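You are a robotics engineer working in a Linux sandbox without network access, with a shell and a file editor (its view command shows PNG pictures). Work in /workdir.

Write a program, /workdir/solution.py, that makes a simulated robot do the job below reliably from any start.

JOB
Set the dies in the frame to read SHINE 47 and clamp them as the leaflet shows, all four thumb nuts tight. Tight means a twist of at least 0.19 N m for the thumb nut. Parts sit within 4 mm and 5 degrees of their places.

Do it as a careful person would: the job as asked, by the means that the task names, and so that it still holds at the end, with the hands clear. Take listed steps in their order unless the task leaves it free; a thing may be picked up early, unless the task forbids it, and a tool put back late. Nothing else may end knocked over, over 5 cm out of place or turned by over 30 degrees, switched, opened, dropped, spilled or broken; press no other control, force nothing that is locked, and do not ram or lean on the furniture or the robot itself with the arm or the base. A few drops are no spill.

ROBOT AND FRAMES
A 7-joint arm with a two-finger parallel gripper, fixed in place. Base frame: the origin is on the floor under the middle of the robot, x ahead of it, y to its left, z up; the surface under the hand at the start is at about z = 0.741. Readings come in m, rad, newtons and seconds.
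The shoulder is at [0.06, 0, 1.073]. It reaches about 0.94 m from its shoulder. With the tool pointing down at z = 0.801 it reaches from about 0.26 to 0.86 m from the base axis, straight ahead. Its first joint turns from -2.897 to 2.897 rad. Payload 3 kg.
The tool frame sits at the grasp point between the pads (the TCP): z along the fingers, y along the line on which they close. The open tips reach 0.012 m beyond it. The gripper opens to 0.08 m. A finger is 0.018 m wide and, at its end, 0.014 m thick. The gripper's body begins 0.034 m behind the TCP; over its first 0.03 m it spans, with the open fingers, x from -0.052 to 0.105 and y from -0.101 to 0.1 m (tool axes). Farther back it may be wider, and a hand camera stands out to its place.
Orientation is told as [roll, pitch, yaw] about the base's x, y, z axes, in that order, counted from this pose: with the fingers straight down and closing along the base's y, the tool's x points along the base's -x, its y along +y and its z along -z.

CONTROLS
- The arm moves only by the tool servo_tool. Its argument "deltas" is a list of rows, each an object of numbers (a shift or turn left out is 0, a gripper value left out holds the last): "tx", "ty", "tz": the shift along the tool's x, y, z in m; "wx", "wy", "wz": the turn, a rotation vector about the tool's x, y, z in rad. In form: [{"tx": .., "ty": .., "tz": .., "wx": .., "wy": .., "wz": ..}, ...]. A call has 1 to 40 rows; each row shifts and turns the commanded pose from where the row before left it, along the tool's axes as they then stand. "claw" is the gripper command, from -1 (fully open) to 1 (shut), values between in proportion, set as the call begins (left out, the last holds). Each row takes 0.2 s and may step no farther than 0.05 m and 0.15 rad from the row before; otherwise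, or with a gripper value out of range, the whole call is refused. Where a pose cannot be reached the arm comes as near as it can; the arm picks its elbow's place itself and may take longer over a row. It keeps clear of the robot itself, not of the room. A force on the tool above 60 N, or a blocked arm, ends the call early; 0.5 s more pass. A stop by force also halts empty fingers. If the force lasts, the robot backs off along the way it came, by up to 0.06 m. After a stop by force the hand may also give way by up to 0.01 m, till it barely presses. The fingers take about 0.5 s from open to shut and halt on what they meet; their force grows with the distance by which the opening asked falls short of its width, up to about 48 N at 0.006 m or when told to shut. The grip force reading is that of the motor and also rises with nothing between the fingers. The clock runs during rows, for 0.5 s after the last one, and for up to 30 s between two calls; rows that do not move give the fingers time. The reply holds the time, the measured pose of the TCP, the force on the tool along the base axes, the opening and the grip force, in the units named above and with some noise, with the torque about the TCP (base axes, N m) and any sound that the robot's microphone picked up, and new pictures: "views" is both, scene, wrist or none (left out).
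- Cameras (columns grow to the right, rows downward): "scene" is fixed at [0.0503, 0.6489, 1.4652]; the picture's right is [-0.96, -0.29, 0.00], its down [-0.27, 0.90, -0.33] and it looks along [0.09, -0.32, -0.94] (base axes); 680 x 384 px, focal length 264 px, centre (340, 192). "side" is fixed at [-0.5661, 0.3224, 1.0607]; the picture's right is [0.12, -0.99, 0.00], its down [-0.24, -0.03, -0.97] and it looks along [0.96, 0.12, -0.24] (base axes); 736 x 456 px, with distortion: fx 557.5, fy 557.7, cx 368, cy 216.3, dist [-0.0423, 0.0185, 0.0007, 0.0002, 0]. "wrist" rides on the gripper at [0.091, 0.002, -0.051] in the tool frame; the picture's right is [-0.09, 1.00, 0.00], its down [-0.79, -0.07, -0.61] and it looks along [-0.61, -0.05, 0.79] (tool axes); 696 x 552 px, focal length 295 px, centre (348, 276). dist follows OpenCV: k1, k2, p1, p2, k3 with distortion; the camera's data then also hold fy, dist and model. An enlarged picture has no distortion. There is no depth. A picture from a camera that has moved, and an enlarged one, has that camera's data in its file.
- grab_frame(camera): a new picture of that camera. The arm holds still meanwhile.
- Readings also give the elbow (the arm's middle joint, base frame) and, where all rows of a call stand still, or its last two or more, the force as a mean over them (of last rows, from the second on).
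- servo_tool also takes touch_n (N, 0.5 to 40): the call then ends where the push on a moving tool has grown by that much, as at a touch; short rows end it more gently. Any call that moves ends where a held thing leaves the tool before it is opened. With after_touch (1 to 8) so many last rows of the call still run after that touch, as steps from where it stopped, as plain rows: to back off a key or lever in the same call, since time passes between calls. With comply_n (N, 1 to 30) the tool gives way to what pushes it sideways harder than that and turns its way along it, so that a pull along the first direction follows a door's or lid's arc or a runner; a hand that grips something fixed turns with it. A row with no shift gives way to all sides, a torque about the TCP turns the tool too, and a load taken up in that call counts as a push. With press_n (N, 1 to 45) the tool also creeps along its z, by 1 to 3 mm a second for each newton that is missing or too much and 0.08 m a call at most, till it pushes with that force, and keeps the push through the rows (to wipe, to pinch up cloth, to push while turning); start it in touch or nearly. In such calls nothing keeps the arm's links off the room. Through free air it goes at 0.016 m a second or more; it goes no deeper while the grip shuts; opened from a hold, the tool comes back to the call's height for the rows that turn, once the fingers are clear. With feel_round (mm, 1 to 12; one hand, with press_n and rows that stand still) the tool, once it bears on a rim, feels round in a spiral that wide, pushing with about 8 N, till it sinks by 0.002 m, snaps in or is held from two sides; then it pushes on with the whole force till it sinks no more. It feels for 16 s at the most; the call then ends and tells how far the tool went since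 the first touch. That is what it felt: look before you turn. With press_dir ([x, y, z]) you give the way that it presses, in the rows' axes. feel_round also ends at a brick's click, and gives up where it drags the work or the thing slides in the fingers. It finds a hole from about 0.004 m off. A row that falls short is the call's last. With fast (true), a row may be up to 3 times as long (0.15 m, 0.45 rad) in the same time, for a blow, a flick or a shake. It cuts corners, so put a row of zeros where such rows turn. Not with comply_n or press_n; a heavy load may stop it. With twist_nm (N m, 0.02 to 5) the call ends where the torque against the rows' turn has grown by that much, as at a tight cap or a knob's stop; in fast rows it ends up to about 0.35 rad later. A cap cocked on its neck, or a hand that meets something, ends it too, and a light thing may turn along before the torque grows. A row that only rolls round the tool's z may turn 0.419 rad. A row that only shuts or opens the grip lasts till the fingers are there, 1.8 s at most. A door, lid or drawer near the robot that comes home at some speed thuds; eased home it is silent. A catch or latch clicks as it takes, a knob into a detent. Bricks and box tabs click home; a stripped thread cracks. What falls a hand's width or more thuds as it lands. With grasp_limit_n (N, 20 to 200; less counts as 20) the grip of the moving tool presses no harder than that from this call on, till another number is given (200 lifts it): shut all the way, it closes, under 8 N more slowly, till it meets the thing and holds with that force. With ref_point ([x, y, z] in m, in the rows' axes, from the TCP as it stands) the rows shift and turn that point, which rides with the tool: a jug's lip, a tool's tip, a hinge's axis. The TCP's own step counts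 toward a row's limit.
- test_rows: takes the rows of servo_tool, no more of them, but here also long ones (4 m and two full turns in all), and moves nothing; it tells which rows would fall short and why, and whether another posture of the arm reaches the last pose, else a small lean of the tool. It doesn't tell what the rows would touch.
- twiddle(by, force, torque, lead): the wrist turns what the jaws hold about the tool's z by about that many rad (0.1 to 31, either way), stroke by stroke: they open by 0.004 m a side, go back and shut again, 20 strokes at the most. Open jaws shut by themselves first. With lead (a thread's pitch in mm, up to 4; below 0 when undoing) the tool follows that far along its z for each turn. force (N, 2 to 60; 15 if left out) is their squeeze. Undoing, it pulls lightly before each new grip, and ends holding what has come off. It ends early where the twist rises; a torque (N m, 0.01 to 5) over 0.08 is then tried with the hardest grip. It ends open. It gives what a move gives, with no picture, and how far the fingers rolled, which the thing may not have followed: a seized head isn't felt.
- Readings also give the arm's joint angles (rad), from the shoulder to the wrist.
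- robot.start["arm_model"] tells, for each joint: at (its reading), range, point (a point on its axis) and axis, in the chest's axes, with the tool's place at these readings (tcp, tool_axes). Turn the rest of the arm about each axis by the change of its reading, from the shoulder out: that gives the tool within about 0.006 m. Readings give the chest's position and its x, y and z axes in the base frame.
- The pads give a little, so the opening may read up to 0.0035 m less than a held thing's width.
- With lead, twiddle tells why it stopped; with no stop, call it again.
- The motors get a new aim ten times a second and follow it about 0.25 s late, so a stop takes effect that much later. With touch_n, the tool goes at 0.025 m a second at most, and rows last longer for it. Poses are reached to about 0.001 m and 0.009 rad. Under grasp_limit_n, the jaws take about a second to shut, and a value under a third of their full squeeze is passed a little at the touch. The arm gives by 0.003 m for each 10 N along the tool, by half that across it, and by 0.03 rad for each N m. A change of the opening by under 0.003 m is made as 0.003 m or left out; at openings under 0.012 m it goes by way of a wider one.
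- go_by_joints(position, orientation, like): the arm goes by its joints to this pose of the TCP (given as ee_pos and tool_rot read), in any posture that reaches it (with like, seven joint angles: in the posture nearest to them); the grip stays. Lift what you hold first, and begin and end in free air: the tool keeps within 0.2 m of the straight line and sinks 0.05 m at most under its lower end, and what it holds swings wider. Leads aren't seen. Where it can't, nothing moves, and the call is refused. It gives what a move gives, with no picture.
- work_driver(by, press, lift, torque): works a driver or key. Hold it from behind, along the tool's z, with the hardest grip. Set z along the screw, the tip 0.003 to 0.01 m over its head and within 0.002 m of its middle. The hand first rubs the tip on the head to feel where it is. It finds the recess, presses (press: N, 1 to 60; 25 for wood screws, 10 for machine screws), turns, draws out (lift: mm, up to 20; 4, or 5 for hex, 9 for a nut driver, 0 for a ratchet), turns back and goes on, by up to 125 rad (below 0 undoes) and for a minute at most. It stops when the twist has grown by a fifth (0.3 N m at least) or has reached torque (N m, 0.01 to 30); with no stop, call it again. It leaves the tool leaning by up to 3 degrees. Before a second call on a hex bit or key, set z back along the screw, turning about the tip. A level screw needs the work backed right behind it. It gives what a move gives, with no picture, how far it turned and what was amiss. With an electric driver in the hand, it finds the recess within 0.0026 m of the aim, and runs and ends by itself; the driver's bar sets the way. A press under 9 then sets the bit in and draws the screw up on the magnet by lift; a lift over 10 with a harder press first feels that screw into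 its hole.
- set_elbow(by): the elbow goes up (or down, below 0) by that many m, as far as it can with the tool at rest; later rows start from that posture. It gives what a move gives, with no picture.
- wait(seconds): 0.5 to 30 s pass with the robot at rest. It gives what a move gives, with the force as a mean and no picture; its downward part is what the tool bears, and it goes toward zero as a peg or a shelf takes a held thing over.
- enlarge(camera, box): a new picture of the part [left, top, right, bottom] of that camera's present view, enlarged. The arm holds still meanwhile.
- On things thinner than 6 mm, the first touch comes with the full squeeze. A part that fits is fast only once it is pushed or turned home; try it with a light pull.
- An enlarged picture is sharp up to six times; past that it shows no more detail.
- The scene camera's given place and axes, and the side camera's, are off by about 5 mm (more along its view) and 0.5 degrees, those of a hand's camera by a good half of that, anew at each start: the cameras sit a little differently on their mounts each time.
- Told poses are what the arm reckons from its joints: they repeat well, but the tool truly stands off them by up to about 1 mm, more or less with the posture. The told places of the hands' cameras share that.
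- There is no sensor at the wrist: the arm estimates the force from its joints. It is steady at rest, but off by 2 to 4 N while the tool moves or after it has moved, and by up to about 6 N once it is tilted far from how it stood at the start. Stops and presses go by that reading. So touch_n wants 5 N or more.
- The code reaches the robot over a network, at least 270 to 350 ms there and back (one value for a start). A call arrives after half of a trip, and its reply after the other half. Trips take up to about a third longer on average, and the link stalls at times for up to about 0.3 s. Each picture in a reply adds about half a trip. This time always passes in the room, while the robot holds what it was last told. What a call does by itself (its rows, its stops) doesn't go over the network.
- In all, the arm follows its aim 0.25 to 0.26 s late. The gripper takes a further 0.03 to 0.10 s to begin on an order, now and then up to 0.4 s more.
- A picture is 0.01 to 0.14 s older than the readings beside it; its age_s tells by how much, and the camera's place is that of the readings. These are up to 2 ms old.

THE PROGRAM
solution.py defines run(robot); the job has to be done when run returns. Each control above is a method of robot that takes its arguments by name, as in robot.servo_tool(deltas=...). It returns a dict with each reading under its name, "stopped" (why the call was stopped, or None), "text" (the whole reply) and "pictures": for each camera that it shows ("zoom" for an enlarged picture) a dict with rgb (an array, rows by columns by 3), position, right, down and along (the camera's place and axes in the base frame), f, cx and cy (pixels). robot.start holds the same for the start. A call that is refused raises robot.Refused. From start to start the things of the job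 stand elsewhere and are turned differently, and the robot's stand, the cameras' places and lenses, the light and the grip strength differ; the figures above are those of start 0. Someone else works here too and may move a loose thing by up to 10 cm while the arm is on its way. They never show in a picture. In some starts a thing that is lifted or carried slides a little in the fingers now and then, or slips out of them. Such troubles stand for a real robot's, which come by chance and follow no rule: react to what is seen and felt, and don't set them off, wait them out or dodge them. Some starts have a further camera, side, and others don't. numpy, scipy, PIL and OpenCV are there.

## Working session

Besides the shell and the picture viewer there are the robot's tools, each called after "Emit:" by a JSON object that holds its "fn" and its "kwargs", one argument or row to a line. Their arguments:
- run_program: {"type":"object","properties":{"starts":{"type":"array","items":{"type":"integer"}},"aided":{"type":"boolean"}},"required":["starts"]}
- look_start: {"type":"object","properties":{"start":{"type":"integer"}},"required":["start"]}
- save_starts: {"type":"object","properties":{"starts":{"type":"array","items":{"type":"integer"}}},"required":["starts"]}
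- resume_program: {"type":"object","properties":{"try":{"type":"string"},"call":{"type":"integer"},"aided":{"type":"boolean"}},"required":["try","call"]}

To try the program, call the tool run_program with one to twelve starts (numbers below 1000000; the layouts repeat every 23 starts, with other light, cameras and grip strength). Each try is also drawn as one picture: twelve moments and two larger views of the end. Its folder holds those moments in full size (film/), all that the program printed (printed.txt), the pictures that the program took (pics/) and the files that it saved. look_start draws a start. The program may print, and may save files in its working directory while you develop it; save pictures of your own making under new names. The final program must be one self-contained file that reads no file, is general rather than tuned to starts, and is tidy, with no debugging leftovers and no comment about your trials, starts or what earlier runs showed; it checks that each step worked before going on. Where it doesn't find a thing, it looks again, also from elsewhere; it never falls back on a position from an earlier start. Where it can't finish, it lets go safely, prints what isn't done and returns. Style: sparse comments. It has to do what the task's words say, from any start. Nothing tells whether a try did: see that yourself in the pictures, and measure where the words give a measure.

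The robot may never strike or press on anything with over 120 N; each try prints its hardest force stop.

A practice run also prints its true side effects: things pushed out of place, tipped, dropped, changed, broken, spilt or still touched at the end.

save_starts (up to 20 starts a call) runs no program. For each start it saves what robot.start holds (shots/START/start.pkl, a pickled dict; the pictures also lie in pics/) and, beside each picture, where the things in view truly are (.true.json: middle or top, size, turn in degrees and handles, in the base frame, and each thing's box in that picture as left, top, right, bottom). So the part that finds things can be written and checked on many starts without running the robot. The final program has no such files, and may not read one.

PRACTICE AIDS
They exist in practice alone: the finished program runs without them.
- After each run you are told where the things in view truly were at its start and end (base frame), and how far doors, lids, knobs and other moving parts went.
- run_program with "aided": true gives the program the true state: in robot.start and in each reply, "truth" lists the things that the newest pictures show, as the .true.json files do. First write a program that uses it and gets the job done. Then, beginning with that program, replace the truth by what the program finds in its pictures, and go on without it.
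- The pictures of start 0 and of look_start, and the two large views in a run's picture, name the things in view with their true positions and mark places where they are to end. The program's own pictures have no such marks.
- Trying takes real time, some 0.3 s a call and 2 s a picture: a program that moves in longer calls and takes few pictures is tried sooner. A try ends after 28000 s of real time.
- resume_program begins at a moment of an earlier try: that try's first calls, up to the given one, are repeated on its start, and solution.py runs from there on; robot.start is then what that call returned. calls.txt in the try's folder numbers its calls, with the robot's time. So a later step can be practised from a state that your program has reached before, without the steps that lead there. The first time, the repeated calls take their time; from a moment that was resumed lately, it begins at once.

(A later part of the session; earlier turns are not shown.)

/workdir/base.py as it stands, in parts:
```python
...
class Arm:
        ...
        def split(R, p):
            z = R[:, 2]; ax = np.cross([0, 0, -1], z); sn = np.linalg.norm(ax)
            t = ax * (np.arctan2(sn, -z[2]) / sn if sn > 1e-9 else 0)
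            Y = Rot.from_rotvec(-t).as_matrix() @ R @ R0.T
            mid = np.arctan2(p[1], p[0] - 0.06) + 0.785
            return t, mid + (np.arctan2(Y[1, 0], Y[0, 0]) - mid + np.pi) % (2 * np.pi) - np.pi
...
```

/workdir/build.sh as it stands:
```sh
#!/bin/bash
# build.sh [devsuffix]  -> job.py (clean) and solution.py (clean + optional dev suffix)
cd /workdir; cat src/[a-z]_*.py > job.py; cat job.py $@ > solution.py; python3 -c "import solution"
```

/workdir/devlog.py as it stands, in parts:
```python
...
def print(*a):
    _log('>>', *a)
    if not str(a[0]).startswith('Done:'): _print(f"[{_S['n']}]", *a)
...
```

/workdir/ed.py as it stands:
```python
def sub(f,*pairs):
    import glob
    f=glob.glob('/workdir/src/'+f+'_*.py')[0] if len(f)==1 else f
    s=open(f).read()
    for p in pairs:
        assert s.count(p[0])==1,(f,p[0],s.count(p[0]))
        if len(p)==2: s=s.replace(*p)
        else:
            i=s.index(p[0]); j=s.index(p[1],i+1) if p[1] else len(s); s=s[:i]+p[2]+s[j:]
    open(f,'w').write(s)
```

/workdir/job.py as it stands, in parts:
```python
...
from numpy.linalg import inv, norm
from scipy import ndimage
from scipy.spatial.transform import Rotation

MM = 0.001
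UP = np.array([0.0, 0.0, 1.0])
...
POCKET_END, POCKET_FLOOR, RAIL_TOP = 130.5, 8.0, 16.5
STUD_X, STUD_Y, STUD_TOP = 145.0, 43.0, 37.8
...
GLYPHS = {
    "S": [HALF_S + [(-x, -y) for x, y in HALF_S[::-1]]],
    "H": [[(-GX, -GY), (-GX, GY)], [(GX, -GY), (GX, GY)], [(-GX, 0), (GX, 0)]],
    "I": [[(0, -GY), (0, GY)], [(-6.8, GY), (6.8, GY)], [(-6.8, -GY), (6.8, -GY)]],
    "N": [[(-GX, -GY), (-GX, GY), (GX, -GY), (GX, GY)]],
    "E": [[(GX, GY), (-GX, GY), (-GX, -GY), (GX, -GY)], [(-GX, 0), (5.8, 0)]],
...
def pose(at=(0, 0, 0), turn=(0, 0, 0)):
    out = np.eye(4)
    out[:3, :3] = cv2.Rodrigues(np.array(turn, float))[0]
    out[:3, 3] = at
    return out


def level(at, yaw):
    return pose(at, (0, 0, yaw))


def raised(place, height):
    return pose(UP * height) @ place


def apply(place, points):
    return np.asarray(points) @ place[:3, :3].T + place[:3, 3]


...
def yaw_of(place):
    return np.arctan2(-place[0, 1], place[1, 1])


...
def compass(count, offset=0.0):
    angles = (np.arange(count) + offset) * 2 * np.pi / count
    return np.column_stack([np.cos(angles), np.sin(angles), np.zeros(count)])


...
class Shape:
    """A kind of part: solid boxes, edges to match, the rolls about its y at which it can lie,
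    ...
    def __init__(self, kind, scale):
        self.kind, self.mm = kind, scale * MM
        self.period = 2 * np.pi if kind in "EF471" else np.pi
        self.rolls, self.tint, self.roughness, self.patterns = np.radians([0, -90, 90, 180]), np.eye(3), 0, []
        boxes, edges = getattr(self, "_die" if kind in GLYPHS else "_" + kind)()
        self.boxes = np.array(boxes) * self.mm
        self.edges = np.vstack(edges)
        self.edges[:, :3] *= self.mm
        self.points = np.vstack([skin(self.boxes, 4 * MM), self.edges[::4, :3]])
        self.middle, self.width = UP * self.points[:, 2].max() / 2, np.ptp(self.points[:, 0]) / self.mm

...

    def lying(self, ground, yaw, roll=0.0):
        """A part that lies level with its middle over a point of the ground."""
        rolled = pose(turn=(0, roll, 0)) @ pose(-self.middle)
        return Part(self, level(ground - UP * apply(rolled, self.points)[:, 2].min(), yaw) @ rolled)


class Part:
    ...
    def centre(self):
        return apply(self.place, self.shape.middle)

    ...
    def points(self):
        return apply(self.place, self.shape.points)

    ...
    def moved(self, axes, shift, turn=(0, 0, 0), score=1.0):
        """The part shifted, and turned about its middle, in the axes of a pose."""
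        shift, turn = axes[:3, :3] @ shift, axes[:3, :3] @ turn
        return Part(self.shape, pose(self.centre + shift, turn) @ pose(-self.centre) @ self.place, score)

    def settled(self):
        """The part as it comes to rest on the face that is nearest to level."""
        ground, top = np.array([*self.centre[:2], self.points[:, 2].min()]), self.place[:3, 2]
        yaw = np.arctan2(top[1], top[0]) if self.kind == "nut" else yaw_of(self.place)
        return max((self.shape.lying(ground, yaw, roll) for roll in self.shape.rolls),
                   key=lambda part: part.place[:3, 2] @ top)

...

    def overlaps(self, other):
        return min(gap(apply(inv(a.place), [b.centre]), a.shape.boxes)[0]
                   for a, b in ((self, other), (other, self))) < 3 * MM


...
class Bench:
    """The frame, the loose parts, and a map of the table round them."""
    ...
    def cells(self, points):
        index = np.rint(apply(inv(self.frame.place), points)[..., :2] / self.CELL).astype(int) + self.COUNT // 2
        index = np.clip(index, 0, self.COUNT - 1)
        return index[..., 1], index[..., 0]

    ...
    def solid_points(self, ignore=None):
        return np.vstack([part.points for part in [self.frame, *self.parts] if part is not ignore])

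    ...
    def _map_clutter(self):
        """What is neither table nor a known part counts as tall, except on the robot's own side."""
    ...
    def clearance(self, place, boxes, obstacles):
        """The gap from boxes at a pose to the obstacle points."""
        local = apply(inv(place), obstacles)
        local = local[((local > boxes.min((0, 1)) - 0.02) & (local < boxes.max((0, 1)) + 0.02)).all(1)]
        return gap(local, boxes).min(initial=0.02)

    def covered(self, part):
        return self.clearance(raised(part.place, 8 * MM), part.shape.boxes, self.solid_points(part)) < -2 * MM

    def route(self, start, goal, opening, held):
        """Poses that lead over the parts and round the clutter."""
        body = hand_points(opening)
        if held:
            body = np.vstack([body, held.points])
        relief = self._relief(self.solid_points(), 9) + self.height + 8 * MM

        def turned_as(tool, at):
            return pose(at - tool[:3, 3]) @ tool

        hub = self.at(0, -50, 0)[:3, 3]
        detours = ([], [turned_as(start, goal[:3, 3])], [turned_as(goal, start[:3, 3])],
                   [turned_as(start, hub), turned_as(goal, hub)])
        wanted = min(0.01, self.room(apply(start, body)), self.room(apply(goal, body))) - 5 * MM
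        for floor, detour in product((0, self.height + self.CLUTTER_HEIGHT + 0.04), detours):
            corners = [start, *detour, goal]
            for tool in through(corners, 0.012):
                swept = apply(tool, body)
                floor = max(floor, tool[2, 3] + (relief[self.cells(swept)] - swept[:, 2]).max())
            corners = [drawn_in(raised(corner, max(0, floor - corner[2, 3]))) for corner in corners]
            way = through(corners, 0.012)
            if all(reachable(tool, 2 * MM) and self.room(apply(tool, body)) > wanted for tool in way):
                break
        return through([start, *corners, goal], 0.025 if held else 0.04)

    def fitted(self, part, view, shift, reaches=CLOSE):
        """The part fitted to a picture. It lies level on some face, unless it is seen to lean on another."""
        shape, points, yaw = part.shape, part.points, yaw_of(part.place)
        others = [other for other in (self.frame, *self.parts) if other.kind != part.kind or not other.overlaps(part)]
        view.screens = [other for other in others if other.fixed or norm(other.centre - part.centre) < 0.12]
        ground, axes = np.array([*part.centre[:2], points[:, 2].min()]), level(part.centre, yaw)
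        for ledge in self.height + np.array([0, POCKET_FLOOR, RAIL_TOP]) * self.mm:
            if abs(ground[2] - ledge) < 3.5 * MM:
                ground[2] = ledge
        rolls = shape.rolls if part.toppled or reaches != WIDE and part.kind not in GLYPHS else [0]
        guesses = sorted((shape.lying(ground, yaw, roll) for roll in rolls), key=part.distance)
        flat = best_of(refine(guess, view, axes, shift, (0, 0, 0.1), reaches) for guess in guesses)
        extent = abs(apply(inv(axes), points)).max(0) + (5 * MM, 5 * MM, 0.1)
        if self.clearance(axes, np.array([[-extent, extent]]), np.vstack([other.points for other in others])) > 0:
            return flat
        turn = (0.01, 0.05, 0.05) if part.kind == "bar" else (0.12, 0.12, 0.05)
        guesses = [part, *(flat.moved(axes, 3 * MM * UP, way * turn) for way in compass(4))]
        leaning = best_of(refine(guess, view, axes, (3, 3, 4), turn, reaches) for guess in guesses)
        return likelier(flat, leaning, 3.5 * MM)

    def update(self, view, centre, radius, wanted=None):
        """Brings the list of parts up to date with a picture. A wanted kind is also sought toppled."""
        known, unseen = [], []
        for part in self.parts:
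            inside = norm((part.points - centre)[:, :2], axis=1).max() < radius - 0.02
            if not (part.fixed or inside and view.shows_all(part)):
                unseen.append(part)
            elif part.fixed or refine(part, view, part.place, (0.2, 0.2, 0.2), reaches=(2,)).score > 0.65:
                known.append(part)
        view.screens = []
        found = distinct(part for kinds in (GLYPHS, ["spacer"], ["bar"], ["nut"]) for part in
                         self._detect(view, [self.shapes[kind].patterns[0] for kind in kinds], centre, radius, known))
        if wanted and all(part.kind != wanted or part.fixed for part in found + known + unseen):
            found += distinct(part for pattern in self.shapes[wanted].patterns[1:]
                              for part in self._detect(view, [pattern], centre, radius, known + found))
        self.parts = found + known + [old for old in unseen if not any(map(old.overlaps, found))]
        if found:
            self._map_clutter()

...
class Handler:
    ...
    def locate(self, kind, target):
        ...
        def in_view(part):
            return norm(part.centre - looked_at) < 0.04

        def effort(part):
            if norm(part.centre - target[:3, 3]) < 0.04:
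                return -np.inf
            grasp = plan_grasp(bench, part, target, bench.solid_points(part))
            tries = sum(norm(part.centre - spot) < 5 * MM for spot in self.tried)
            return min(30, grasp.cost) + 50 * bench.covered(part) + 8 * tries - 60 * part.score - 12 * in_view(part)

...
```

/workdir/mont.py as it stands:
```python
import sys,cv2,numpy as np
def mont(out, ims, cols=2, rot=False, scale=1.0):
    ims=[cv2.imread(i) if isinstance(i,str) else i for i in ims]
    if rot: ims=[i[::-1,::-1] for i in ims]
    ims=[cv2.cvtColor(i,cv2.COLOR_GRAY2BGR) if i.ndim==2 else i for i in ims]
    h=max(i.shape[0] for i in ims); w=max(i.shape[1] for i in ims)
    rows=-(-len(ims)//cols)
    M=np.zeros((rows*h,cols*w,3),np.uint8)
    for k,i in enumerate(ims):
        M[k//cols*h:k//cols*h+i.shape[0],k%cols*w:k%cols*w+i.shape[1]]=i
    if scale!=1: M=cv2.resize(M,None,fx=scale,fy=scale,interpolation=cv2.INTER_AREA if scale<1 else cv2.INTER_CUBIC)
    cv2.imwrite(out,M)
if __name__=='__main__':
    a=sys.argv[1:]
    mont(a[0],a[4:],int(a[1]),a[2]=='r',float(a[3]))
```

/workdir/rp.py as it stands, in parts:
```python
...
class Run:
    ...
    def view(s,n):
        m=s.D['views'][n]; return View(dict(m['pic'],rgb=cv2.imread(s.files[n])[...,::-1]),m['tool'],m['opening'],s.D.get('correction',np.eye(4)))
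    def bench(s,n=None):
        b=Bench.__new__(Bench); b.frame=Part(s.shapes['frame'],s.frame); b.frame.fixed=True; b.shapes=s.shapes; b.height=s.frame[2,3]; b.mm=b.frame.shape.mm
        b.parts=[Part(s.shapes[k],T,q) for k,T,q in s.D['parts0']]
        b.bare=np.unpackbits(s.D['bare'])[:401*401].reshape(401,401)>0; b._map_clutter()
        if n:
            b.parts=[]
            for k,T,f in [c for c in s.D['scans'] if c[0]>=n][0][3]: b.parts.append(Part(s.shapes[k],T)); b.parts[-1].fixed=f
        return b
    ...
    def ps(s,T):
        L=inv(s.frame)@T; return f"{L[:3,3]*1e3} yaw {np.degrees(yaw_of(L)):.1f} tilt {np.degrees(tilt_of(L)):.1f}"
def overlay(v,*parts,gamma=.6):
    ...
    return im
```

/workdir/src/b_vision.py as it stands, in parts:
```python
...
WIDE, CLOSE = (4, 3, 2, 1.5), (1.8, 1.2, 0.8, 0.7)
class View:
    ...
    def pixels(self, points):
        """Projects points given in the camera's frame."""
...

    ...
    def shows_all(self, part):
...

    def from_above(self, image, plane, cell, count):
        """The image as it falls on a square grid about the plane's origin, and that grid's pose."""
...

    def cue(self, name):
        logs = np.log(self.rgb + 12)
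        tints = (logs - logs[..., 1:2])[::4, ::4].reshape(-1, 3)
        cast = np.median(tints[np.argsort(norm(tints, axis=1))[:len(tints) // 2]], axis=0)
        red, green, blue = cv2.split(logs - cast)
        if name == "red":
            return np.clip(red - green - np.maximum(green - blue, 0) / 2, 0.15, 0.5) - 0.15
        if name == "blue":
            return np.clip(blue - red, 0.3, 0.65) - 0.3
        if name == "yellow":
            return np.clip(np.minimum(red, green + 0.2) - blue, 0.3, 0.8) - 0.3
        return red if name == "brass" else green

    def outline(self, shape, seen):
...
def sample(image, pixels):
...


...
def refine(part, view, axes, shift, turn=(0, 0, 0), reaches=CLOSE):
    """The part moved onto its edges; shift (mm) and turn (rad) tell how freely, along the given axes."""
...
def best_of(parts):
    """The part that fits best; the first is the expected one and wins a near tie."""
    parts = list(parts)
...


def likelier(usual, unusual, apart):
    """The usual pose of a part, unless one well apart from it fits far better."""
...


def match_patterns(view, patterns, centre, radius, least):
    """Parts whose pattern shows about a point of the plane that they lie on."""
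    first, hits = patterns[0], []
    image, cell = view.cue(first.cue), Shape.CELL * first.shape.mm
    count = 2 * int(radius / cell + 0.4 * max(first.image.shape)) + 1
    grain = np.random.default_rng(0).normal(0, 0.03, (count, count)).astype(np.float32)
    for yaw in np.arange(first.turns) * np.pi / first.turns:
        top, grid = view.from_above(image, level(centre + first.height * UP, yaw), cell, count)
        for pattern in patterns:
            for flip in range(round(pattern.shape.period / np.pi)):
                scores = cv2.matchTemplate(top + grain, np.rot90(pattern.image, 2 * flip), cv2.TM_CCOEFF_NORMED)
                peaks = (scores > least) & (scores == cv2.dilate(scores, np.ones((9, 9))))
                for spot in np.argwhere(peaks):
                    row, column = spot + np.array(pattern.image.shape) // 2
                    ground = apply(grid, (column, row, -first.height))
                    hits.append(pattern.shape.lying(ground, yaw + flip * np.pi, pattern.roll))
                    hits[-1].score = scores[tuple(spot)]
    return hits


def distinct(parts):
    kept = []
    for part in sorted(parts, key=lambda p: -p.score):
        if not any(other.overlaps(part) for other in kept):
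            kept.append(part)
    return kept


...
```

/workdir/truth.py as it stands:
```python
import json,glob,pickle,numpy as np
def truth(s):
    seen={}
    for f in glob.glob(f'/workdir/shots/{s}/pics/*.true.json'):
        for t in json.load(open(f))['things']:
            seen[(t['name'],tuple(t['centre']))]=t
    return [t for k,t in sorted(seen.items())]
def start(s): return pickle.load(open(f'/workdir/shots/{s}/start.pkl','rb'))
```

View /workdir/v/a.png

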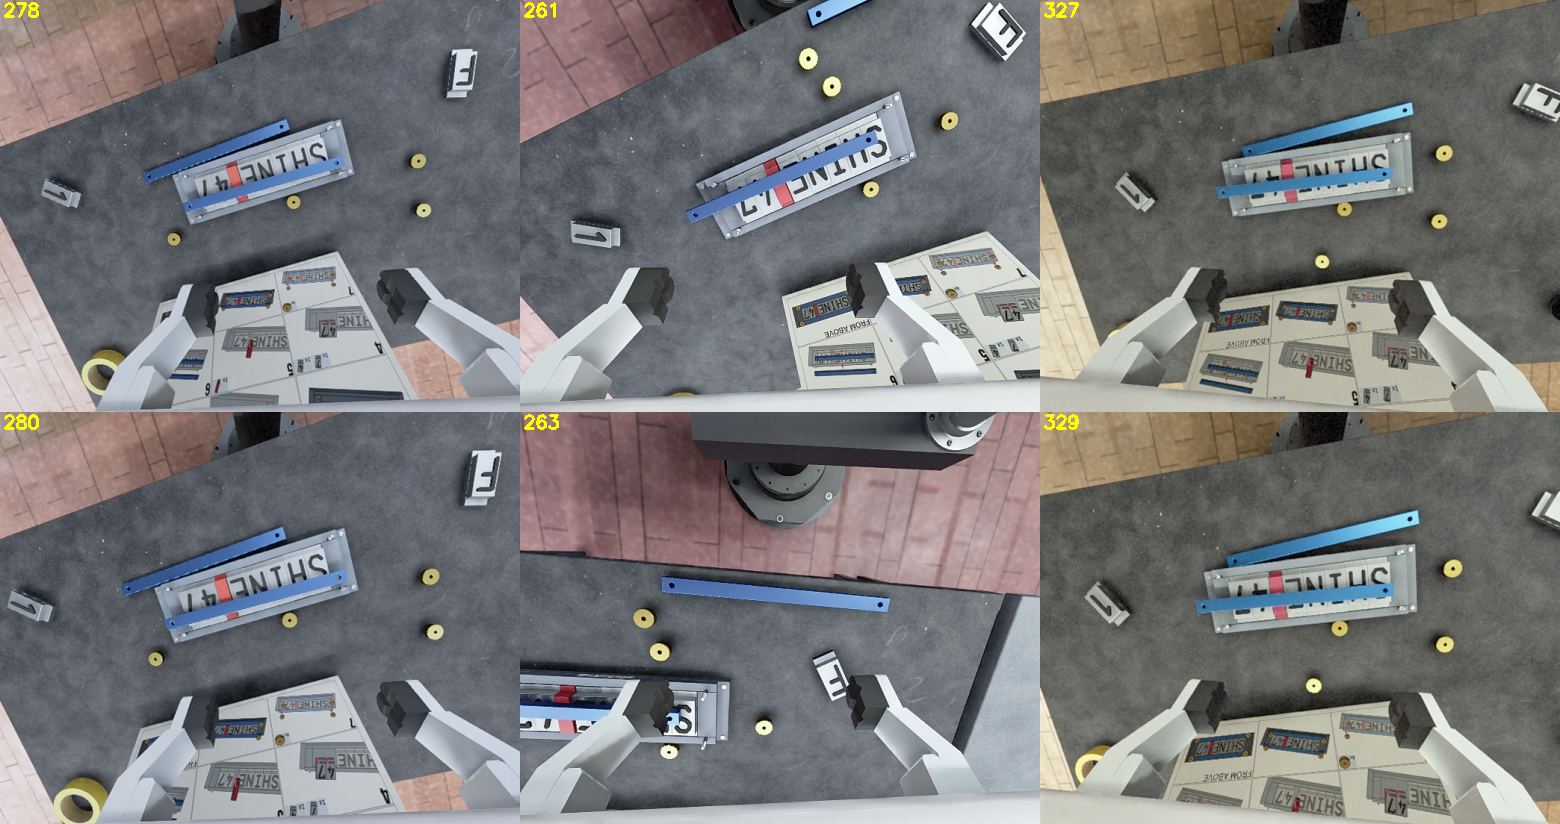

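```bash
cd /workdir && cp -r src src_bak_030 && cat > e.py <<'EOF'
from ed import sub
sub('a', ("from scipy import ndimage\n", "from scipy import ndimage\nfrom scipy.optimize import linprog\n"),
 ('''        self.rolls, self.tint, self.roughness, self.patterns = np.radians([0, -90, 90, 180]), np.eye(3), 0, []
''', '''        self.rolls, self.tint, self.roughness, self.patterns = np.radians([0, -90, 90, 180]), np.eye(3), 0, []
        self.holes = np.multiply({"bar": [(-STUD_X, 0), (STUD_X, 0)], "nut": [(0, 0)]}.get(kind, []), self.mm)
'''),
 ('''    def lying(self, ground, yaw, roll=0.0):
        """A part that lies level with its middle over a point of the ground."""
        rolled = pose(turn=(0, roll, 0)) @ pose(-self.middle)
        return Part(self, level(ground - UP * apply(rolled, self.points)[:, 2].min(), yaw) @ rolled)
''', '''    def lying(self, plane, roll=0.0):
        """A part that lies on a plane, with its middle over the plane's origin."""
        rolled = pose(turn=(0, roll, 0)) @ pose(-self.middle)
        return Part(self, plane @ raised(rolled, -apply(rolled, self.points)[:, 2].min()))
'''),
 ("self.shape.lying(ground, yaw, roll)", "self.shape.lying(level(ground, yaw), roll)"))
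sub('b', ('def match_patterns(', 'def distinct(', '''def match_patterns(view, patterns, plane, radius, least):
    """Parts whose pattern shows about the origin of the plane that they lie on."""
    first, hits = patterns[0], []
    image, cell = view.cue(first.cue), Shape.CELL * first.shape.mm
    count = 2 * int(radius / cell + 0.45 * max(first.image.shape)) + 1
    grain = np.random.default_rng(0).normal(0, 0.03, (count, count)).astype(np.float32)
    for yaw in np.arange(first.turns) * np.pi / first.turns:
        top, grid = view.from_above(image, plane @ level(first.height * UP, yaw), cell, count)
        for pattern in patterns:
            for flip in range(round(pattern.shape.period / np.pi)):
                scores = cv2.matchTemplate(top + grain, np.rot90(pattern.image, 2 * flip), cv2.TM_CCOEFF_NORMED)
                peaks = (scores > least) & (scores == cv2.dilate(scores, np.ones((9, 9))))
                for spot in np.argwhere(peaks):
                    row, column = spot + np.array(pattern.image.shape) // 2
                    ground = apply(inv(plane) @ grid, (column, row, -first.height))
                    hits.append(pattern.shape.lying(plane @ level(ground, yaw + flip * np.pi), pattern.roll))
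                    hits[-1].score = scores[tuple(spot)]
    return distinct(hits)


'''))
sub('d', ('    def covered(self', '    def route(', ''),
 ('    def fitted(self', '    def update(', '''    def support(self, part, obstacles):
        """The plane on which a part would come to rest, as a pose under its middle."""
        axes = level((*part.centre[:2], self.height), yaw_of(part.place))
        half, under = abs(apply(inv(axes), part.points)).max(0)[:2] - 3 * MM, apply(inv(axes), obstacles)
        for hole in part.shape.holes:
            under = under[norm(under[:, :2] - hole, axis=1) > 7 * MM]
        under = np.vstack([under[(abs(under[:, :2]) < half).all(1)], np.sign(compass(4, 0.5)) * (*half, 0)])
        slope_x, slope_y, height = linprog(UP, under * (-1, -1, 0) - UP, -under[:, 2], bounds=(-0.45, 0.45)).x
        return axes @ pose(height * UP, np.arctan([slope_y, -slope_x, 0]))

    def fitted(self, part, view, shift, reaches=CLOSE):
        """The part fitted to a picture. It lies level on some face, unless it rests or leans on another."""
        def laid_on(plane):
            guesses = sorted((part.shape.lying(plane, roll) for roll in rolls), key=part.distance)
            return best_of(refine(guess, view, plane, shift, (0, 0, 0.1), reaches) for guess in guesses)

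        others = [other for other in (self.frame, *self.parts) if other.kind != part.kind or not other.overlaps(part)]
        view.screens = [other for other in others if other.fixed or norm(other.centre - part.centre) < 0.12]
        obstacles = np.vstack([other.points for other in others])
        axes = level((*part.centre[:2], part.points[:, 2].min()), yaw_of(part.place))
        for ledge in self.height + np.array([0, POCKET_FLOOR, RAIL_TOP]) * self.mm:
            if abs(axes[2, 3] - ledge) < 3.5 * MM:
                axes[2, 3] = ledge
        rolls = part.shape.rolls if part.toppled or reaches != WIDE and part.kind not in GLYPHS else [0]
        usual = laid_on(axes)
        extent = abs(apply(inv(axes), part.points)).max(0) + (5 * MM, 5 * MM, 0.1)
        if self.clearance(axes, np.array([[-extent, extent]]), obstacles) > 0:
            return usual
        plane = self.support(part, obstacles)
        if abs(plane[2, 3] - axes[2, 3]) > 3 * MM:
            usual = best_of([laid_on(plane), usual])
        turn = (0.01, 0.05, 0.05) if part.kind == "bar" else (0.12, 0.12, 0.05)
        guesses = [part, *(usual.moved(axes, 3 * MM * UP, way * turn) for way in compass(4))]
        leaning = best_of(refine(guess, view, axes, (3, 3, 4), turn, reaches) for guess in guesses)
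        return likelier(usual, leaning, 3.5 * MM)

'''),
 ('        view.screens = []\n        found = distinct(', None, '''        self.parts, table = known, pose((*centre[:2], self.height))
        self.parts += [part for part in unseen if part.points[:, 2].min() < self.height + 3 * MM] * 0
        found = distinct(part for kinds in (GLYPHS, ["spacer"], ["bar"], ["nut"])
                         for part in self._detect(view, [self.shapes[kind].patterns[0] for kind in kinds], table, radius))
        self.parts = found + known
        if wanted and all(part.kind != wanted or part.fixed for part in self.parts + unseen):
            found += distinct(part for pattern in self.shapes[wanted].patterns[1:]
                              for part in self._detect(view, [pattern], table, radius))
        self.parts = found + known + [old for old in unseen if not any(map(old.overlaps, found))]
        if found:
            self._map_clutter()

    def _detect(self, view, patterns, table, radius):
        """New parts that show one of the patterns. Where others lie in the line of sight, they may be on top."""
        least, obstacles = 0.74 if len(patterns) > 1 else 0.65, self.solid_points()
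        spins = np.outer(np.arange(6 if patterns[0].cue == "yellow" else 1), UP * np.pi / 6)
        for hit in match_patterns(view, patterns, table, radius, least):
            if self.inland[self.cells(hit.centre)] < -0.045 or not view.shows_all(hit):
                continue
            ray = view.camera[:3, 3] - (*hit.centre[:2], self.height + patterns[0].height)
            along_ray = [hit.moved(table, ray / ray[2] * height * MM) for height in (0, 9, 18, 29)]
            if any(old.kind == hit.kind and any(map(old.overlaps, along_ray)) for old in self.parts):
                continue
            guesses = [hit]
            for plane in (self.support(part, obstacles) for part in along_ray[1:]):
                if plane[2, 3] > self.height + 3 * MM:
                    guesses += [guess for guess in match_patterns(view, patterns, plane, 0.025, least)[:1]
                                if min(map(guess.distance, guesses)) > 2 * MM]
            part = best_of(self.fitted(guess.moved(table, 0 * UP, spin), view, (5, 5, 0.5), WIDE)
                           for guess, spin in product(sorted(guesses, key=lambda guess: -guess.score), spins))
            if part.score > (0.5 if part.kind == "spacer" else 0.66) and not any(map(part.overlaps, self.parts)):
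                yield Part(part.shape, part.place, (hit.score + part.score) / 2)


'''))
sub('d', ("        self.parts += [part for part in unseen if part.points[:, 2].min() < self.height + 3 * MM] * 0\n", ""))
sub('g', ("min(30, grasp.cost) + 50 * bench.covered(part) + 8 * tries - 60 * part.score - 12 * in_view(part)",
          "min(30, grasp.cost) + 8 * tries - 60 * part.score - 12 * in_view(part) - 3 * part.centre[2] / MM"))
EOF
python3 e.py && ./build.sh devlog.py && grep -n "lying(" *.py | grep -v -E "^(job|solution)" | cut -c1-120; cat > t18.py <<'EOF'
from rp import *
import sys
def scan(r,n,kind):
    b=r.bench(n); c=[c for c in r.D['scans'] if c[0]>=n][0]; v=r.view(c[0]); t=time.time(); old=list(b.parts); b.update(v,c[1],c[2],kind)
    return b,v,c[0],[p for p in b.parts if p not in old],time.time()-t
if __name__=='__main__':
  for a in sys.argv[2:]:
    name,n0,cnt=a.split(':'); r=Run(name)
    for c in [c for c in r.D['scans'] if c[0]>=int(n0)][:int(cnt)]:
        b,v,n,new,t=scan(r,c[0],sys.argv[1])
        print(name,n,f'{t:.0f}s',' | '.join(f"{p.kind} {r.ps(p.place)} q{p.score:.2f}" for p in new))
EOF
timeout 560 python3 t18.py bar 030_start17:278:4 030_start18:261:7 030_start20:327:6
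```

```text
e.py:7: ('''    def lying(self, ground, yaw, roll=0.0):
e.py:11:''', '''    def lying(self, plane, roll=0.0):
e.py:16: ("self.shape.lying(ground, yaw, roll)", "self.shape.lying(level(ground, yaw), roll)"))
e.py:32:                    hits.append(pattern.shape.lying(plane @ level(ground, yaw + flip * np.pi), pattern.roll))
e.py:52:            guesses = sorted((part.shape.lying(plane, roll) for roll in rolls), key=part.distance)
t12.py:9:            g=part.shape.lying(ground,yaw,roll)
t12.py:17:        p.place=p.shape.lying(np.array([*p.centre[:2],b.height]),yaw,roll).place
t14.py:13:    b.parts=[b.shapes[KIND[t['name']]].lying(np.array([*t['centre'][:2],b.height]),np.radians(t['yaw'])) for t
030_start17 278 2s bar [ 5.5 19.2 29. ] yaw 178.9 tilt 0.0 q0.95 | nut [219.6  73.7  -0.1] yaw 38.8 tilt 0.0 q0.94 | nut [-294.5   66.6   -0. ] yaw 39.5 tilt 0.0 q0.94 | bar [ 79.3 -72.5  -0.2] yaw -178.1 tilt 0.0 q0.93 | nut [156.2  38.8  32.3] yaw 33.3 tilt 34.3 q0.68
030_start17 280 2s nut [219.7  73.9  -0. ] yaw 37.9 tilt 0.0 q0.94 | bar [21.4 21.   0. ] yaw 178.6 tilt 0.0 q0.94 | nut [-294.4   66.8   -0. ] yaw 38.5 tilt 0.0 q0.92 | bar [ 79.6 -72.   -0.6] yaw -178.1 tilt 0.0 q0.87
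030_start17 282 3s bar [-14.5  29.4   0. ] yaw 179.0 tilt 0.0 q0.94
030_start17 293 3s nut [219.6  73.9  -0. ] yaw 39.6 tilt 0.0 q0.94 | bar [-15.3  30.7   0. ] yaw 178.5 tilt 0.0 q0.91 | nut [-46.2  72.4   0. ] yaw 39.8 tilt 0.0 q0.90
030_start18 261 2s 
030_start18 263 1s nut [-243.8   19.5    0.1] yaw 3.9 tilt 0.0 q0.93
030_start18 281 2s bar [ 38.8 -13.6  41.9] yaw 179.2 tilt 0.3 q0.84
030_start18 283 1s 
030_start18 285 2s bar [ 47.8 -11.8  29.9] yaw 179.3 tilt 0.0 q0.94
030_start18 287 1s 
030_start18 289 1s nut [-243.7   20.     0.2] yaw 3.7 tilt 0.0 q0.91
030_start20 327 2s nut [-235.5   -9.5   -0. ] yaw 49.1 tilt 0.0 q0.95 | bar [-26.7 -82.2  -0.2] yaw -174.6 tilt 0.0 q0.94 | bar [27.6  7.  29.1] yaw 178.4 tilt 0.0 q0.93
030_start20 329 2s nut [-235.3   -9.6   -0. ] yaw 49.1 tilt 0.0 q0.96 | bar [27.6  6.9 29.2] yaw 178.4 tilt 0.0 q0.93 | bar [-26.6 -82.2  -0.3] yaw -174.7 tilt 0.0 q0.90
030_start20 331 2s nut [-235.1   -9.     0. ] yaw 50.1 tilt 0.0 q0.95 | nut [  9.6 173.5   0.1] yaw 50.0 tilt 0.0 q0.93 | bar [50.5 16.4  0. ] yaw 179.1 tilt 0.0 q0.90
030_start20 342 2s nut [-235.1   -9.2   -0. ] yaw 50.4 tilt 0.0 q0.94 | nut [  9.6 173.2   0.1] yaw 50.0 tilt 0.0 q0.93 | bar [27.9  7.1 29.5] yaw 178.4 tilt 0.0 q0.89
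030_start20 360 2s bar [28.1 -2.1 29.3] yaw -178.5 tilt 0.0 q0.94 | nut [-235.1   -9.6    0. ] yaw 49.3 tilt 0.0 q0.93
030_start20 362 1s nut [-222.5  116.8    0. ] yaw 49.7 tilt 0.0 q0.92
```

```bash
cd /workdir && python3 - <<'EOF'
from t18 import *
ims=[]
for name,n in (('030_start18',261),('030_start18',283),('030_start17',278)):
    r=Run(name); b=r.bench(n); c=[c for c in r.D['scans'] if c[0]>=n][0]; v=r.view(c[0])
    print([(r.ps(h.place),round(float(h.score),2),v.shows_all(h)) for h in match_patterns(v,[b.shapes['bar'].patterns[0]],pose((*c[1][:2],b.height)),c[2],.4)])
    ims.append(np.uint8(v.cue('blue')/.35*255))
mont('v/a.png',ims,3,scale=.6)
EOF
```

```text
[('[33.5 -7.4  0. ] yaw 179.2 tilt 0.0', 0.89, np.True_)]
[('[ 8.2 38.7  0. ] yaw 179.2 tilt 0.0', 0.8, np.True_), ('[ 11.5 -27.4   0. ] yaw 179.2 tilt 0.0', 0.77, np.False_), ('[104.9 386.9   0. ] yaw 161.2 tilt 0.0', 0.4, np.False_)]
[('[-5.8 19.7  0. ] yaw 178.2 tilt 0.0', 0.89, np.True_), ('[ 78.  -73.1   0. ] yaw -178.8 tilt 0.0', 0.88, np.True_)]
```

View /workdir/v/a.png

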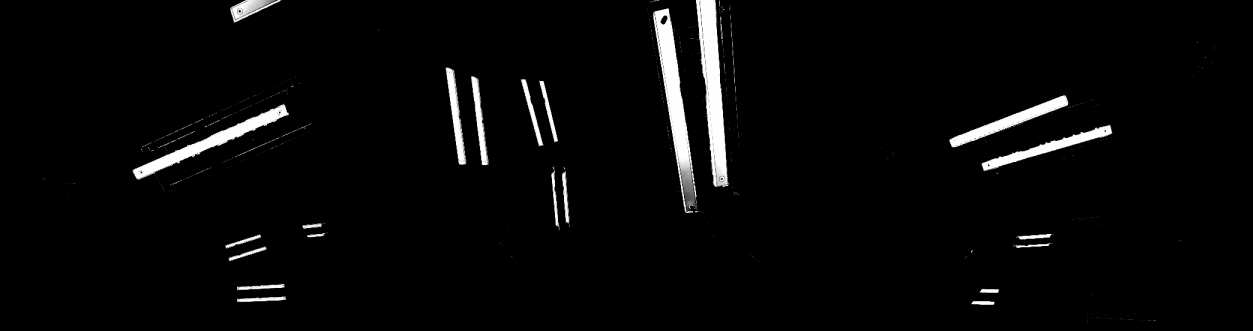

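```bash
cd /workdir && cat > t19.py <<'EOF'
from rp import *
import sys
def yellow(v,p):
    logs=np.log(v.rgb+12); tints=(logs-logs[...,1:2])[::4,::4].reshape(-1,3); cast=np.median(tints[np.argsort(norm(tints,axis=1))[:len(tints)//2]],axis=0)
    r,g,b=cv2.split(logs-cast); u=v.pixels(apply(inv(v.camera),p.points))[None]
    return np.percentile(sample(np.minimum(r,g+.2)-b,u),70),np.percentile(sample(np.minimum(r,g)-b,u),70)
T=[];F=[]
for d in sorted(sum((glob.glob('runs/'+a) for a in sys.argv[1:]),[])):
    r=Run(d.split('/')[1]); b=r.bench(); nuts=sorted((p for p in b.parts if p.kind=='nut'),key=lambda p:-p.score)
    for n,_,rad,_ in r.D['scans'][:12]:
        v=r.view(n)
        for i,p in enumerate(nuts):
            if v.shows_all(p) and (i>3 and rad>.3 or refine(p,v,p.place,(2,2,.2),reaches=(3,2)).score>.8): (T if i<4 else F).append(yellow(v,p))
np.set_printoptions(precision=2)
print(len(T),np.percentile(T,[0,1,3,10,50],axis=0).T); print(np.array(F).T)
EOF
timeout 560 python3 t19.py '024*' '025*' '029*'
```

```text
629 [[0.1  0.15 0.2  0.31 0.68]
 [0.09 0.13 0.17 0.26 0.59]]
[[ 0.19  0.18  0.2  -0.04  0.03 -0.01  0.19  0.18  0.2  -0.02 -0.01  0.01  0.36  0.32  0.29]
 [-0.01 -0.02 -0.   -0.07  0.01 -0.02 -0.01 -0.02 -0.   -0.02 -0.02 -0.    0.16  0.12  0.09]]
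```

```bash
cd /workdir && cat > e.py <<'EOF'
from ed import sub
sub('b', ('''        return red if name == "brass" else green
''', '''        return {"grey": green, "brass": red, "warm": np.minimum(red, green) - blue}[name]

    def looks_brassy(self, part):
        pixels = self.pixels(apply(inv(self.camera), part.points))
        return np.percentile(sample(self.cue("warm"), pixels[None]), 70) > 0.06
'''))
sub('a', ('''    def overlaps(self, other):''', '''    def off_holes(self, points):
        """The points that are not in line with one of the part's holes."""
        for hole in self.shape.holes:
            points = points[norm(apply(inv(self.place), points)[:, :2] - hole, axis=1) > 7 * MM]
        return points

    def overlaps(self, other):'''))
sub('d', ('''        half, under = abs(apply(inv(axes), part.points)).max(0)[:2] - 3 * MM, apply(inv(axes), obstacles)
        for hole in part.shape.holes:
            under = under[norm(under[:, :2] - hole, axis=1) > 7 * MM]
''', '''        half = abs(apply(inv(axes), part.points)).max(0)[:2] - 3 * MM
        under = apply(inv(axes), part.off_holes(obstacles))
'''),
 ('''        def laid_on(plane):
            guesses = sorted((part.shape.lying(plane, roll) for roll in rolls), key=part.distance)
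            return best_of(refine(guess, view, plane, shift, (0, 0, 0.1), reaches) for guess in guesses)
''', '''        def refined(guess, *freedom):
            seen = refine(guess, view, *freedom, reaches)
            if self.clearance(seen.place, seen.shape.boxes, seen.off_holes(firm)) < -3 * MM:
                seen.score /= 2
            return seen

        def laid_on(plane):
            guesses = sorted((part.shape.lying(plane, roll) for roll in rolls), key=part.distance)
            return best_of(refined(guess, plane, shift, (0, 0, 0.1)) for guess in guesses)
'''),
 ('''        obstacles = np.vstack([other.points for other in others])
''', '''        obstacles = np.vstack([other.points for other in others])
        firm = np.vstack([other.points for other in (self.frame, *others[1:]) if other.fixed])
'''.replace("(self.frame, *others[1:])", "others")),
 ("best_of(refine(guess, view, axes, (3, 3, 4), turn, reaches) for guess in guesses)", "best_of(refined(guess, axes, (3, 3, 4), turn) for guess in guesses)"),
 ('''                continue
            ray = view''', '''                continue
            if hit.kind == "nut" and not view.looks_brassy(hit):
                continue
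            ray = view'''))
EOF
python3 e.py && ./build.sh devlog.py && sed -i 's/lying(np.array(\[\*t\[.centre.\]\[:2\],b.height\]),np.radians(t\[.yaw.\]))/lying(level([*t["centre"][:2],b.height],np.radians(t["yaw"])))/' t14.py && sed -i "s/for p in new))/for p in new if p.kind==sys.argv[1] or p.score<.8))/" t18.py && timeout 560 python3 t18.py bar 030_start17:278:4 030_start18:261:7 030_start20:327:6
```

```text
030_start17 278 2s bar [ 5.5 19.2 29. ] yaw 178.9 tilt 0.0 q0.95 | bar [ 79.3 -72.5  -0.2] yaw -178.1 tilt 0.0 q0.93
030_start17 280 2s bar [21.4 21.   0. ] yaw 178.6 tilt 0.0 q0.94 | bar [ 79.6 -72.   -0.6] yaw -178.1 tilt 0.0 q0.87
030_start17 282 3s bar [-14.5  29.4   0. ] yaw 179.0 tilt 0.0 q0.94
030_start17 293 3s bar [-15.3  30.7   0. ] yaw 178.5 tilt 0.0 q0.91
030_start18 261 1s 
030_start18 263 1s 
030_start18 281 2s bar [ 38.8 -13.6  41.9] yaw 179.2 tilt 0.3 q0.84
030_start18 283 1s 
030_start18 285 2s bar [ 47.8 -11.8  29.9] yaw 179.3 tilt 0.0 q0.94
030_start18 287 1s 
030_start18 289 1s 
030_start20 327 3s bar [-26.7 -82.2  -0.2] yaw -174.6 tilt 0.0 q0.94 | bar [27.6  7.  29.1] yaw 178.4 tilt 0.0 q0.93
030_start20 329 3s bar [27.6  6.9 29.2] yaw 178.4 tilt 0.0 q0.93 | bar [-26.6 -82.2  -0.3] yaw -174.7 tilt 0.0 q0.90
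030_start20 331 3s 
030_start20 342 2s bar [27.9  7.1 29.5] yaw 178.4 tilt 0.0 q0.89
030_start20 360 2s bar [28.1 -2.1 29.3] yaw -178.5 tilt 0.0 q0.94
030_start20 362 1s 
```

```bash
cd /workdir && cat > e.py <<'EOF'
from ed import sub
sub('d', ('    def fitted(self', '    def update(', '''    def fitted(self, part, view, shift, reaches=CLOSE):
        """The part fitted to a picture. It lies level on some face, unless it rests or leans on another."""
        def laid_on(plane):
            guesses = sorted((part.shape.lying(plane, roll) for roll in rolls), key=part.distance)
            return best_of(refine(guess, view, plane, shift, (0, 0, 0.1), reaches) for guess in guesses)

        def unless_sunk(seen):
            if self.support(seen, np.vstack([other.points for other in others if other.fixed]))[2, 3] > seen.centre[2]:
                seen.score = 0.0
            return seen

        others = [other for other in (self.frame, *self.parts) if other.kind != part.kind or not other.overlaps(part)]
        view.screens = [other for other in others if other.fixed or norm(other.centre - part.centre) < 0.12]
        obstacles = np.vstack([other.points for other in others])
        axes = level((*part.centre[:2], part.points[:, 2].min()), yaw_of(part.place))
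        for ledge in self.height + np.array([0, POCKET_FLOOR, RAIL_TOP]) * self.mm:
            if abs(axes[2, 3] - ledge) < 3.5 * MM:
                axes[2, 3] = ledge
        rolls = part.shape.rolls if part.toppled or reaches != WIDE and part.kind not in GLYPHS else [0]
        usual = laid_on(axes)
        extent = abs(apply(inv(axes), part.points)).max(0) + (5 * MM, 5 * MM, 0.1)
        if self.clearance(axes, np.array([[-extent, extent]]), obstacles) > 0:
            return usual
        plane = self.support(part, obstacles)
        if abs(plane[2, 3] - axes[2, 3]) > 3 * MM:
            usual = best_of([laid_on(plane), unless_sunk(usual)])
        turn = (0.01, 0.05, 0.05) if part.kind == "bar" else (0.12, 0.12, 0.05)
        guesses = [part, *(usual.moved(axes, 3 * MM * UP, way * turn) for way in compass(4))]
        leaning = best_of(refine(guess, view, axes, (3, 3, 4), turn, reaches) for guess in guesses)
        return likelier(usual, unless_sunk(leaning), 3.5 * MM)

'''))
EOF
python3 e.py && ./build.sh devlog.py && timeout 560 python3 t18.py bar 030_start17:278:4 030_start18:261:7 030_start20:327:6;  python3 - <<'EOF'
from t18 import *
import job
r=Run('030_start18'); f=Bench.fitted
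def g(b,p,*a):
    s=f(b,p,*a)
    if p.kind=='bar': print(r.ps(p.place),round(p.score,2),'->',r.ps(s.place),round(s.score,2))
    return s
Bench.fitted=g
scan(r,281,'bar')
EOF
```

```text
030_start17 278 2s bar [ 5.5 19.2 29. ] yaw 178.9 tilt 0.0 q0.95 | bar [ 79.3 -72.5  -0.2] yaw -178.1 tilt 0.0 q0.93
030_start17 280 2s bar [ 79.6 -72.   -0.6] yaw -178.1 tilt 0.0 q0.87
030_start17 282 3s bar [ 4.1 18.3 31.9] yaw 178.8 tilt 0.0 q0.85
030_start17 293 3s bar [ 4.3 18.4 31.4] yaw 178.8 tilt 0.0 q0.84
030_start18 261 2s 
030_start18 263 1s 
030_start18 281 2s bar [ 38.8 -13.6  41.9] yaw 179.2 tilt 0.3 q0.84
030_start18 283 1s 
030_start18 285 2s bar [ 47.8 -11.8  29.9] yaw 179.3 tilt 0.0 q0.94
030_start18 287 1s 
030_start18 289 1s 
030_start20 327 3s bar [-26.7 -82.2  -0.2] yaw -174.6 tilt 0.0 q0.94 | bar [27.6  7.  29.1] yaw 178.4 tilt 0.0 q0.93
030_start20 329 3s bar [27.6  6.9 29.2] yaw 178.4 tilt 0.0 q0.93 | bar [-26.6 -82.2  -0.3] yaw -174.7 tilt 0.0 q0.90
030_start20 331 2s 
030_start20 342 2s bar [27.9  7.1 29.5] yaw 178.4 tilt 0.0 q0.89
030_start20 360 2s bar [28.1 -2.1 29.3] yaw -178.5 tilt 0.0 q0.94
030_start20 362 1s 
[ 37.8 -11.6  30.4] yaw 179.2 tilt 0.0 1.0 -> [ 38.8 -13.6  41.9] yaw 179.2 tilt 0.3 0.78
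[ 40.1 -12.4  30.4] yaw 179.2 tilt 0.0 1.0 -> [ 41.3 -13.2  39.2] yaw 179.3 tilt 0.3 0.7
[35.  -6.7  0. ] yaw 179.2 tilt 0.0 1.0 -> [ 42.3 -10.1  43.1] yaw 178.2 tilt 2.2 0.59
```

```bash
cd /workdir && sed -i 's|radius / cell + 0.45 \* max(first.image.shape))|radius / cell + max(first.image.shape) / 2)|' src/b_vision.py && ./build.sh devlog.py && timeout 560 python3 t18.py bar 030_start17:278:4 030_start18:261:7 030_start20:327:6; grep -h -A5 "INJECT drop bar" runs/02[678]*/log.txt | grep -E "INJECT|scan" | cut -c1-120 | tr -s ' '; grep -l "INJECT drop bar" runs/02[678]*/log.txt
```

```text
030_start17 278 2s bar [ 5.5 19.2 29. ] yaw 178.9 tilt 0.0 q0.95 | bar [ 79.3 -72.5  -0.2] yaw -178.1 tilt 0.0 q0.93
030_start17 280 2s bar [ 5.6 19.4 29. ] yaw 178.8 tilt 0.0 q0.94 | bar [ 79.6 -72.1  -0.6] yaw -178.1 tilt 0.0 q0.87
030_start17 282 3s bar [ 5.4 19.3 28.8] yaw 178.8 tilt 0.0 q0.92
030_start17 293 2s bar [ 5.3 19.4 28.8] yaw 178.8 tilt 0.0 q0.91
030_start18 261 2s bar [ 47.5 -11.4  29.9] yaw 179.3 tilt 0.0 q0.90
030_start18 263 1s 
030_start18 281 2s bar [ 47.6 -11.6  30. ] yaw 179.3 tilt 0.0 q0.93 | nut [-243.8   20.2    0.1] yaw 3.5 tilt 0.0 q0.80
030_start18 283 1s 
030_start18 285 2s bar [ 47.8 -11.8  29.9] yaw 179.3 tilt 0.0 q0.94
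030_start18 287 1s 
030_start18 289 1s 
030_start20 327 2s bar [-26.7 -82.2  -0.2] yaw -174.6 tilt 0.0 q0.94 | bar [27.6  7.  29.1] yaw 178.4 tilt 0.0 q0.93
030_start20 329 2s bar [27.6  6.9 29.2] yaw 178.4 tilt 0.0 q0.93 | bar [-26.6 -82.2  -0.3] yaw -174.7 tilt 0.0 q0.90
030_start20 331 2s bar [27.9  7.2 29.6] yaw 178.4 tilt 0.0 q0.90
030_start20 342 2s bar [27.9  7.1 29.5] yaw 178.4 tilt 0.0 q0.89
030_start20 360 2s bar [28.1 -2.1 29.3] yaw -178.5 tilt 0.0 q0.94
030_start20 362 1s 
[269 489s] INJECT drop bar [ 4.8 -58.3 49.4] yaw 68.8 tilt 0.2
[276 501s] scan + - bar[ 4.8 -58.3 69.7]t0q1.00
[278 504s] scan + bar[ -5.8 -154.8 -0.2]t0q0.89 - 
[280 508s] scan + bar[ -0.5 -145.8 29.9]t4q0.75 - bar[ -5.8 -154.8 -0.2]t0q0.89
[282 511s] scan + bar[ -5.4 -155.7 -0. ]t0q0.90 - bar[ -0.5 -145.8 29.9]t4q0.75
[296 543s] INJECT drop bar [ -3.1 -81.5 50.8] yaw -178.9 tilt 0.4
[303 557s] scan + bar[ -3.2 -81.3 0.2]t0q0.94 - bar[ -2.7 -81.4 70.4]t0q1.00
[315 594s] scan + bar[-55. -82.5 -0.1]t0q0.96 - bar[-61.4 -81.8 1.3]t0q0.94
[290 539s] INJECT drop bar [ 38.7 -88.3 49.9] yaw -180.0 tilt 0.1
[297 551s] scan + bar[ 38.3 -88.8 0.2]t0q0.96 - bar[ 39. -87.9 70.1]t0q1.00
runs/028_start12/log.txt
runs/028_start13/log.txt
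runs/028_start17/log.txt
```

```bash
cd /workdir && timeout 560 python3 - <<'EOF'
from t18 import *
r=Run('028_start12'); ims=[]
for n in (276,278,280):
    b,v,n,new,t=scan(r,n,'bar'); bars=[p for p in b.parts if p.kind=='bar']
    print(n,' | '.join(f"{r.ps(p.place)} q{p.score:.2f}" for p in bars)); v.screens=[]
    ims.append(overlay(v,*bars))
mont('v/a.png',ims,3,scale=.75)
EOF
```

```text
276 [  -3.  -156.    15.2] yaw 75.3 tilt 5.8 q0.89 | [  24.3 -196.2   -0.7] yaw 0.8 tilt 0.0 q0.88Traceback (most recent call last):
  File "<stdin>", line 4, in <module>
  File "/workdir/t18.py", line 4, in scan
    b=r.bench(n); c=[c for c in r.D['scans'] if c[0]>=n][0]; v=r.view(c[0]); t=time.time(); old=list(b.parts); b.update(v,c[1],c[2],kind)
                                                                                                               ~~~~~~~~^^^^^^^^^^^^^^^^^^
  File "/workdir/job.py", line 838, in update
    found = distinct(part for kinds in (GLYPHS, ["spacer"], ["bar"], ["nut"])
                     for part in self._detect(view, [self.shapes[kind].patterns[0] for kind in kinds], table, radius))
  File "/workdir/job.py", line 481, in distinct
    for part in sorted(parts, key=lambda p: -p.score):
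                ~~~~~~^^^^^^^^^^^^^^^^^^^^^^^^^^^^^^^
  File "/workdir/job.py", line 839, in <genexpr>
    for part in self._detect(view, [self.shapes[kind].patterns[0] for kind in kinds], table, radius))
                ~~~~~~~~~~~~^^^^^^^^^^^^^^^^^^^^^^^^^^^^^^^^^^^^^^^^^^^^^^^^^^^^^^^^^^^^^^^^^^^^^^^^
  File "/workdir/job.py", line 865, in _detect
    if min(map(guess.distance, guesses)) > 2 * MM]
       ~~~^^^^^^^^^^^^^^^^^^^^^^^^^^^^^^
  File "/workdir/job.py", line 295, in distance
    return norm(self.points - other.points, axis=1).max()
                ~~~~~~~~~~~~^~~~~~~~~~~~~~
ValueError: operands could not be broadcast together with shapes (1166,3) (1142,3) 
```

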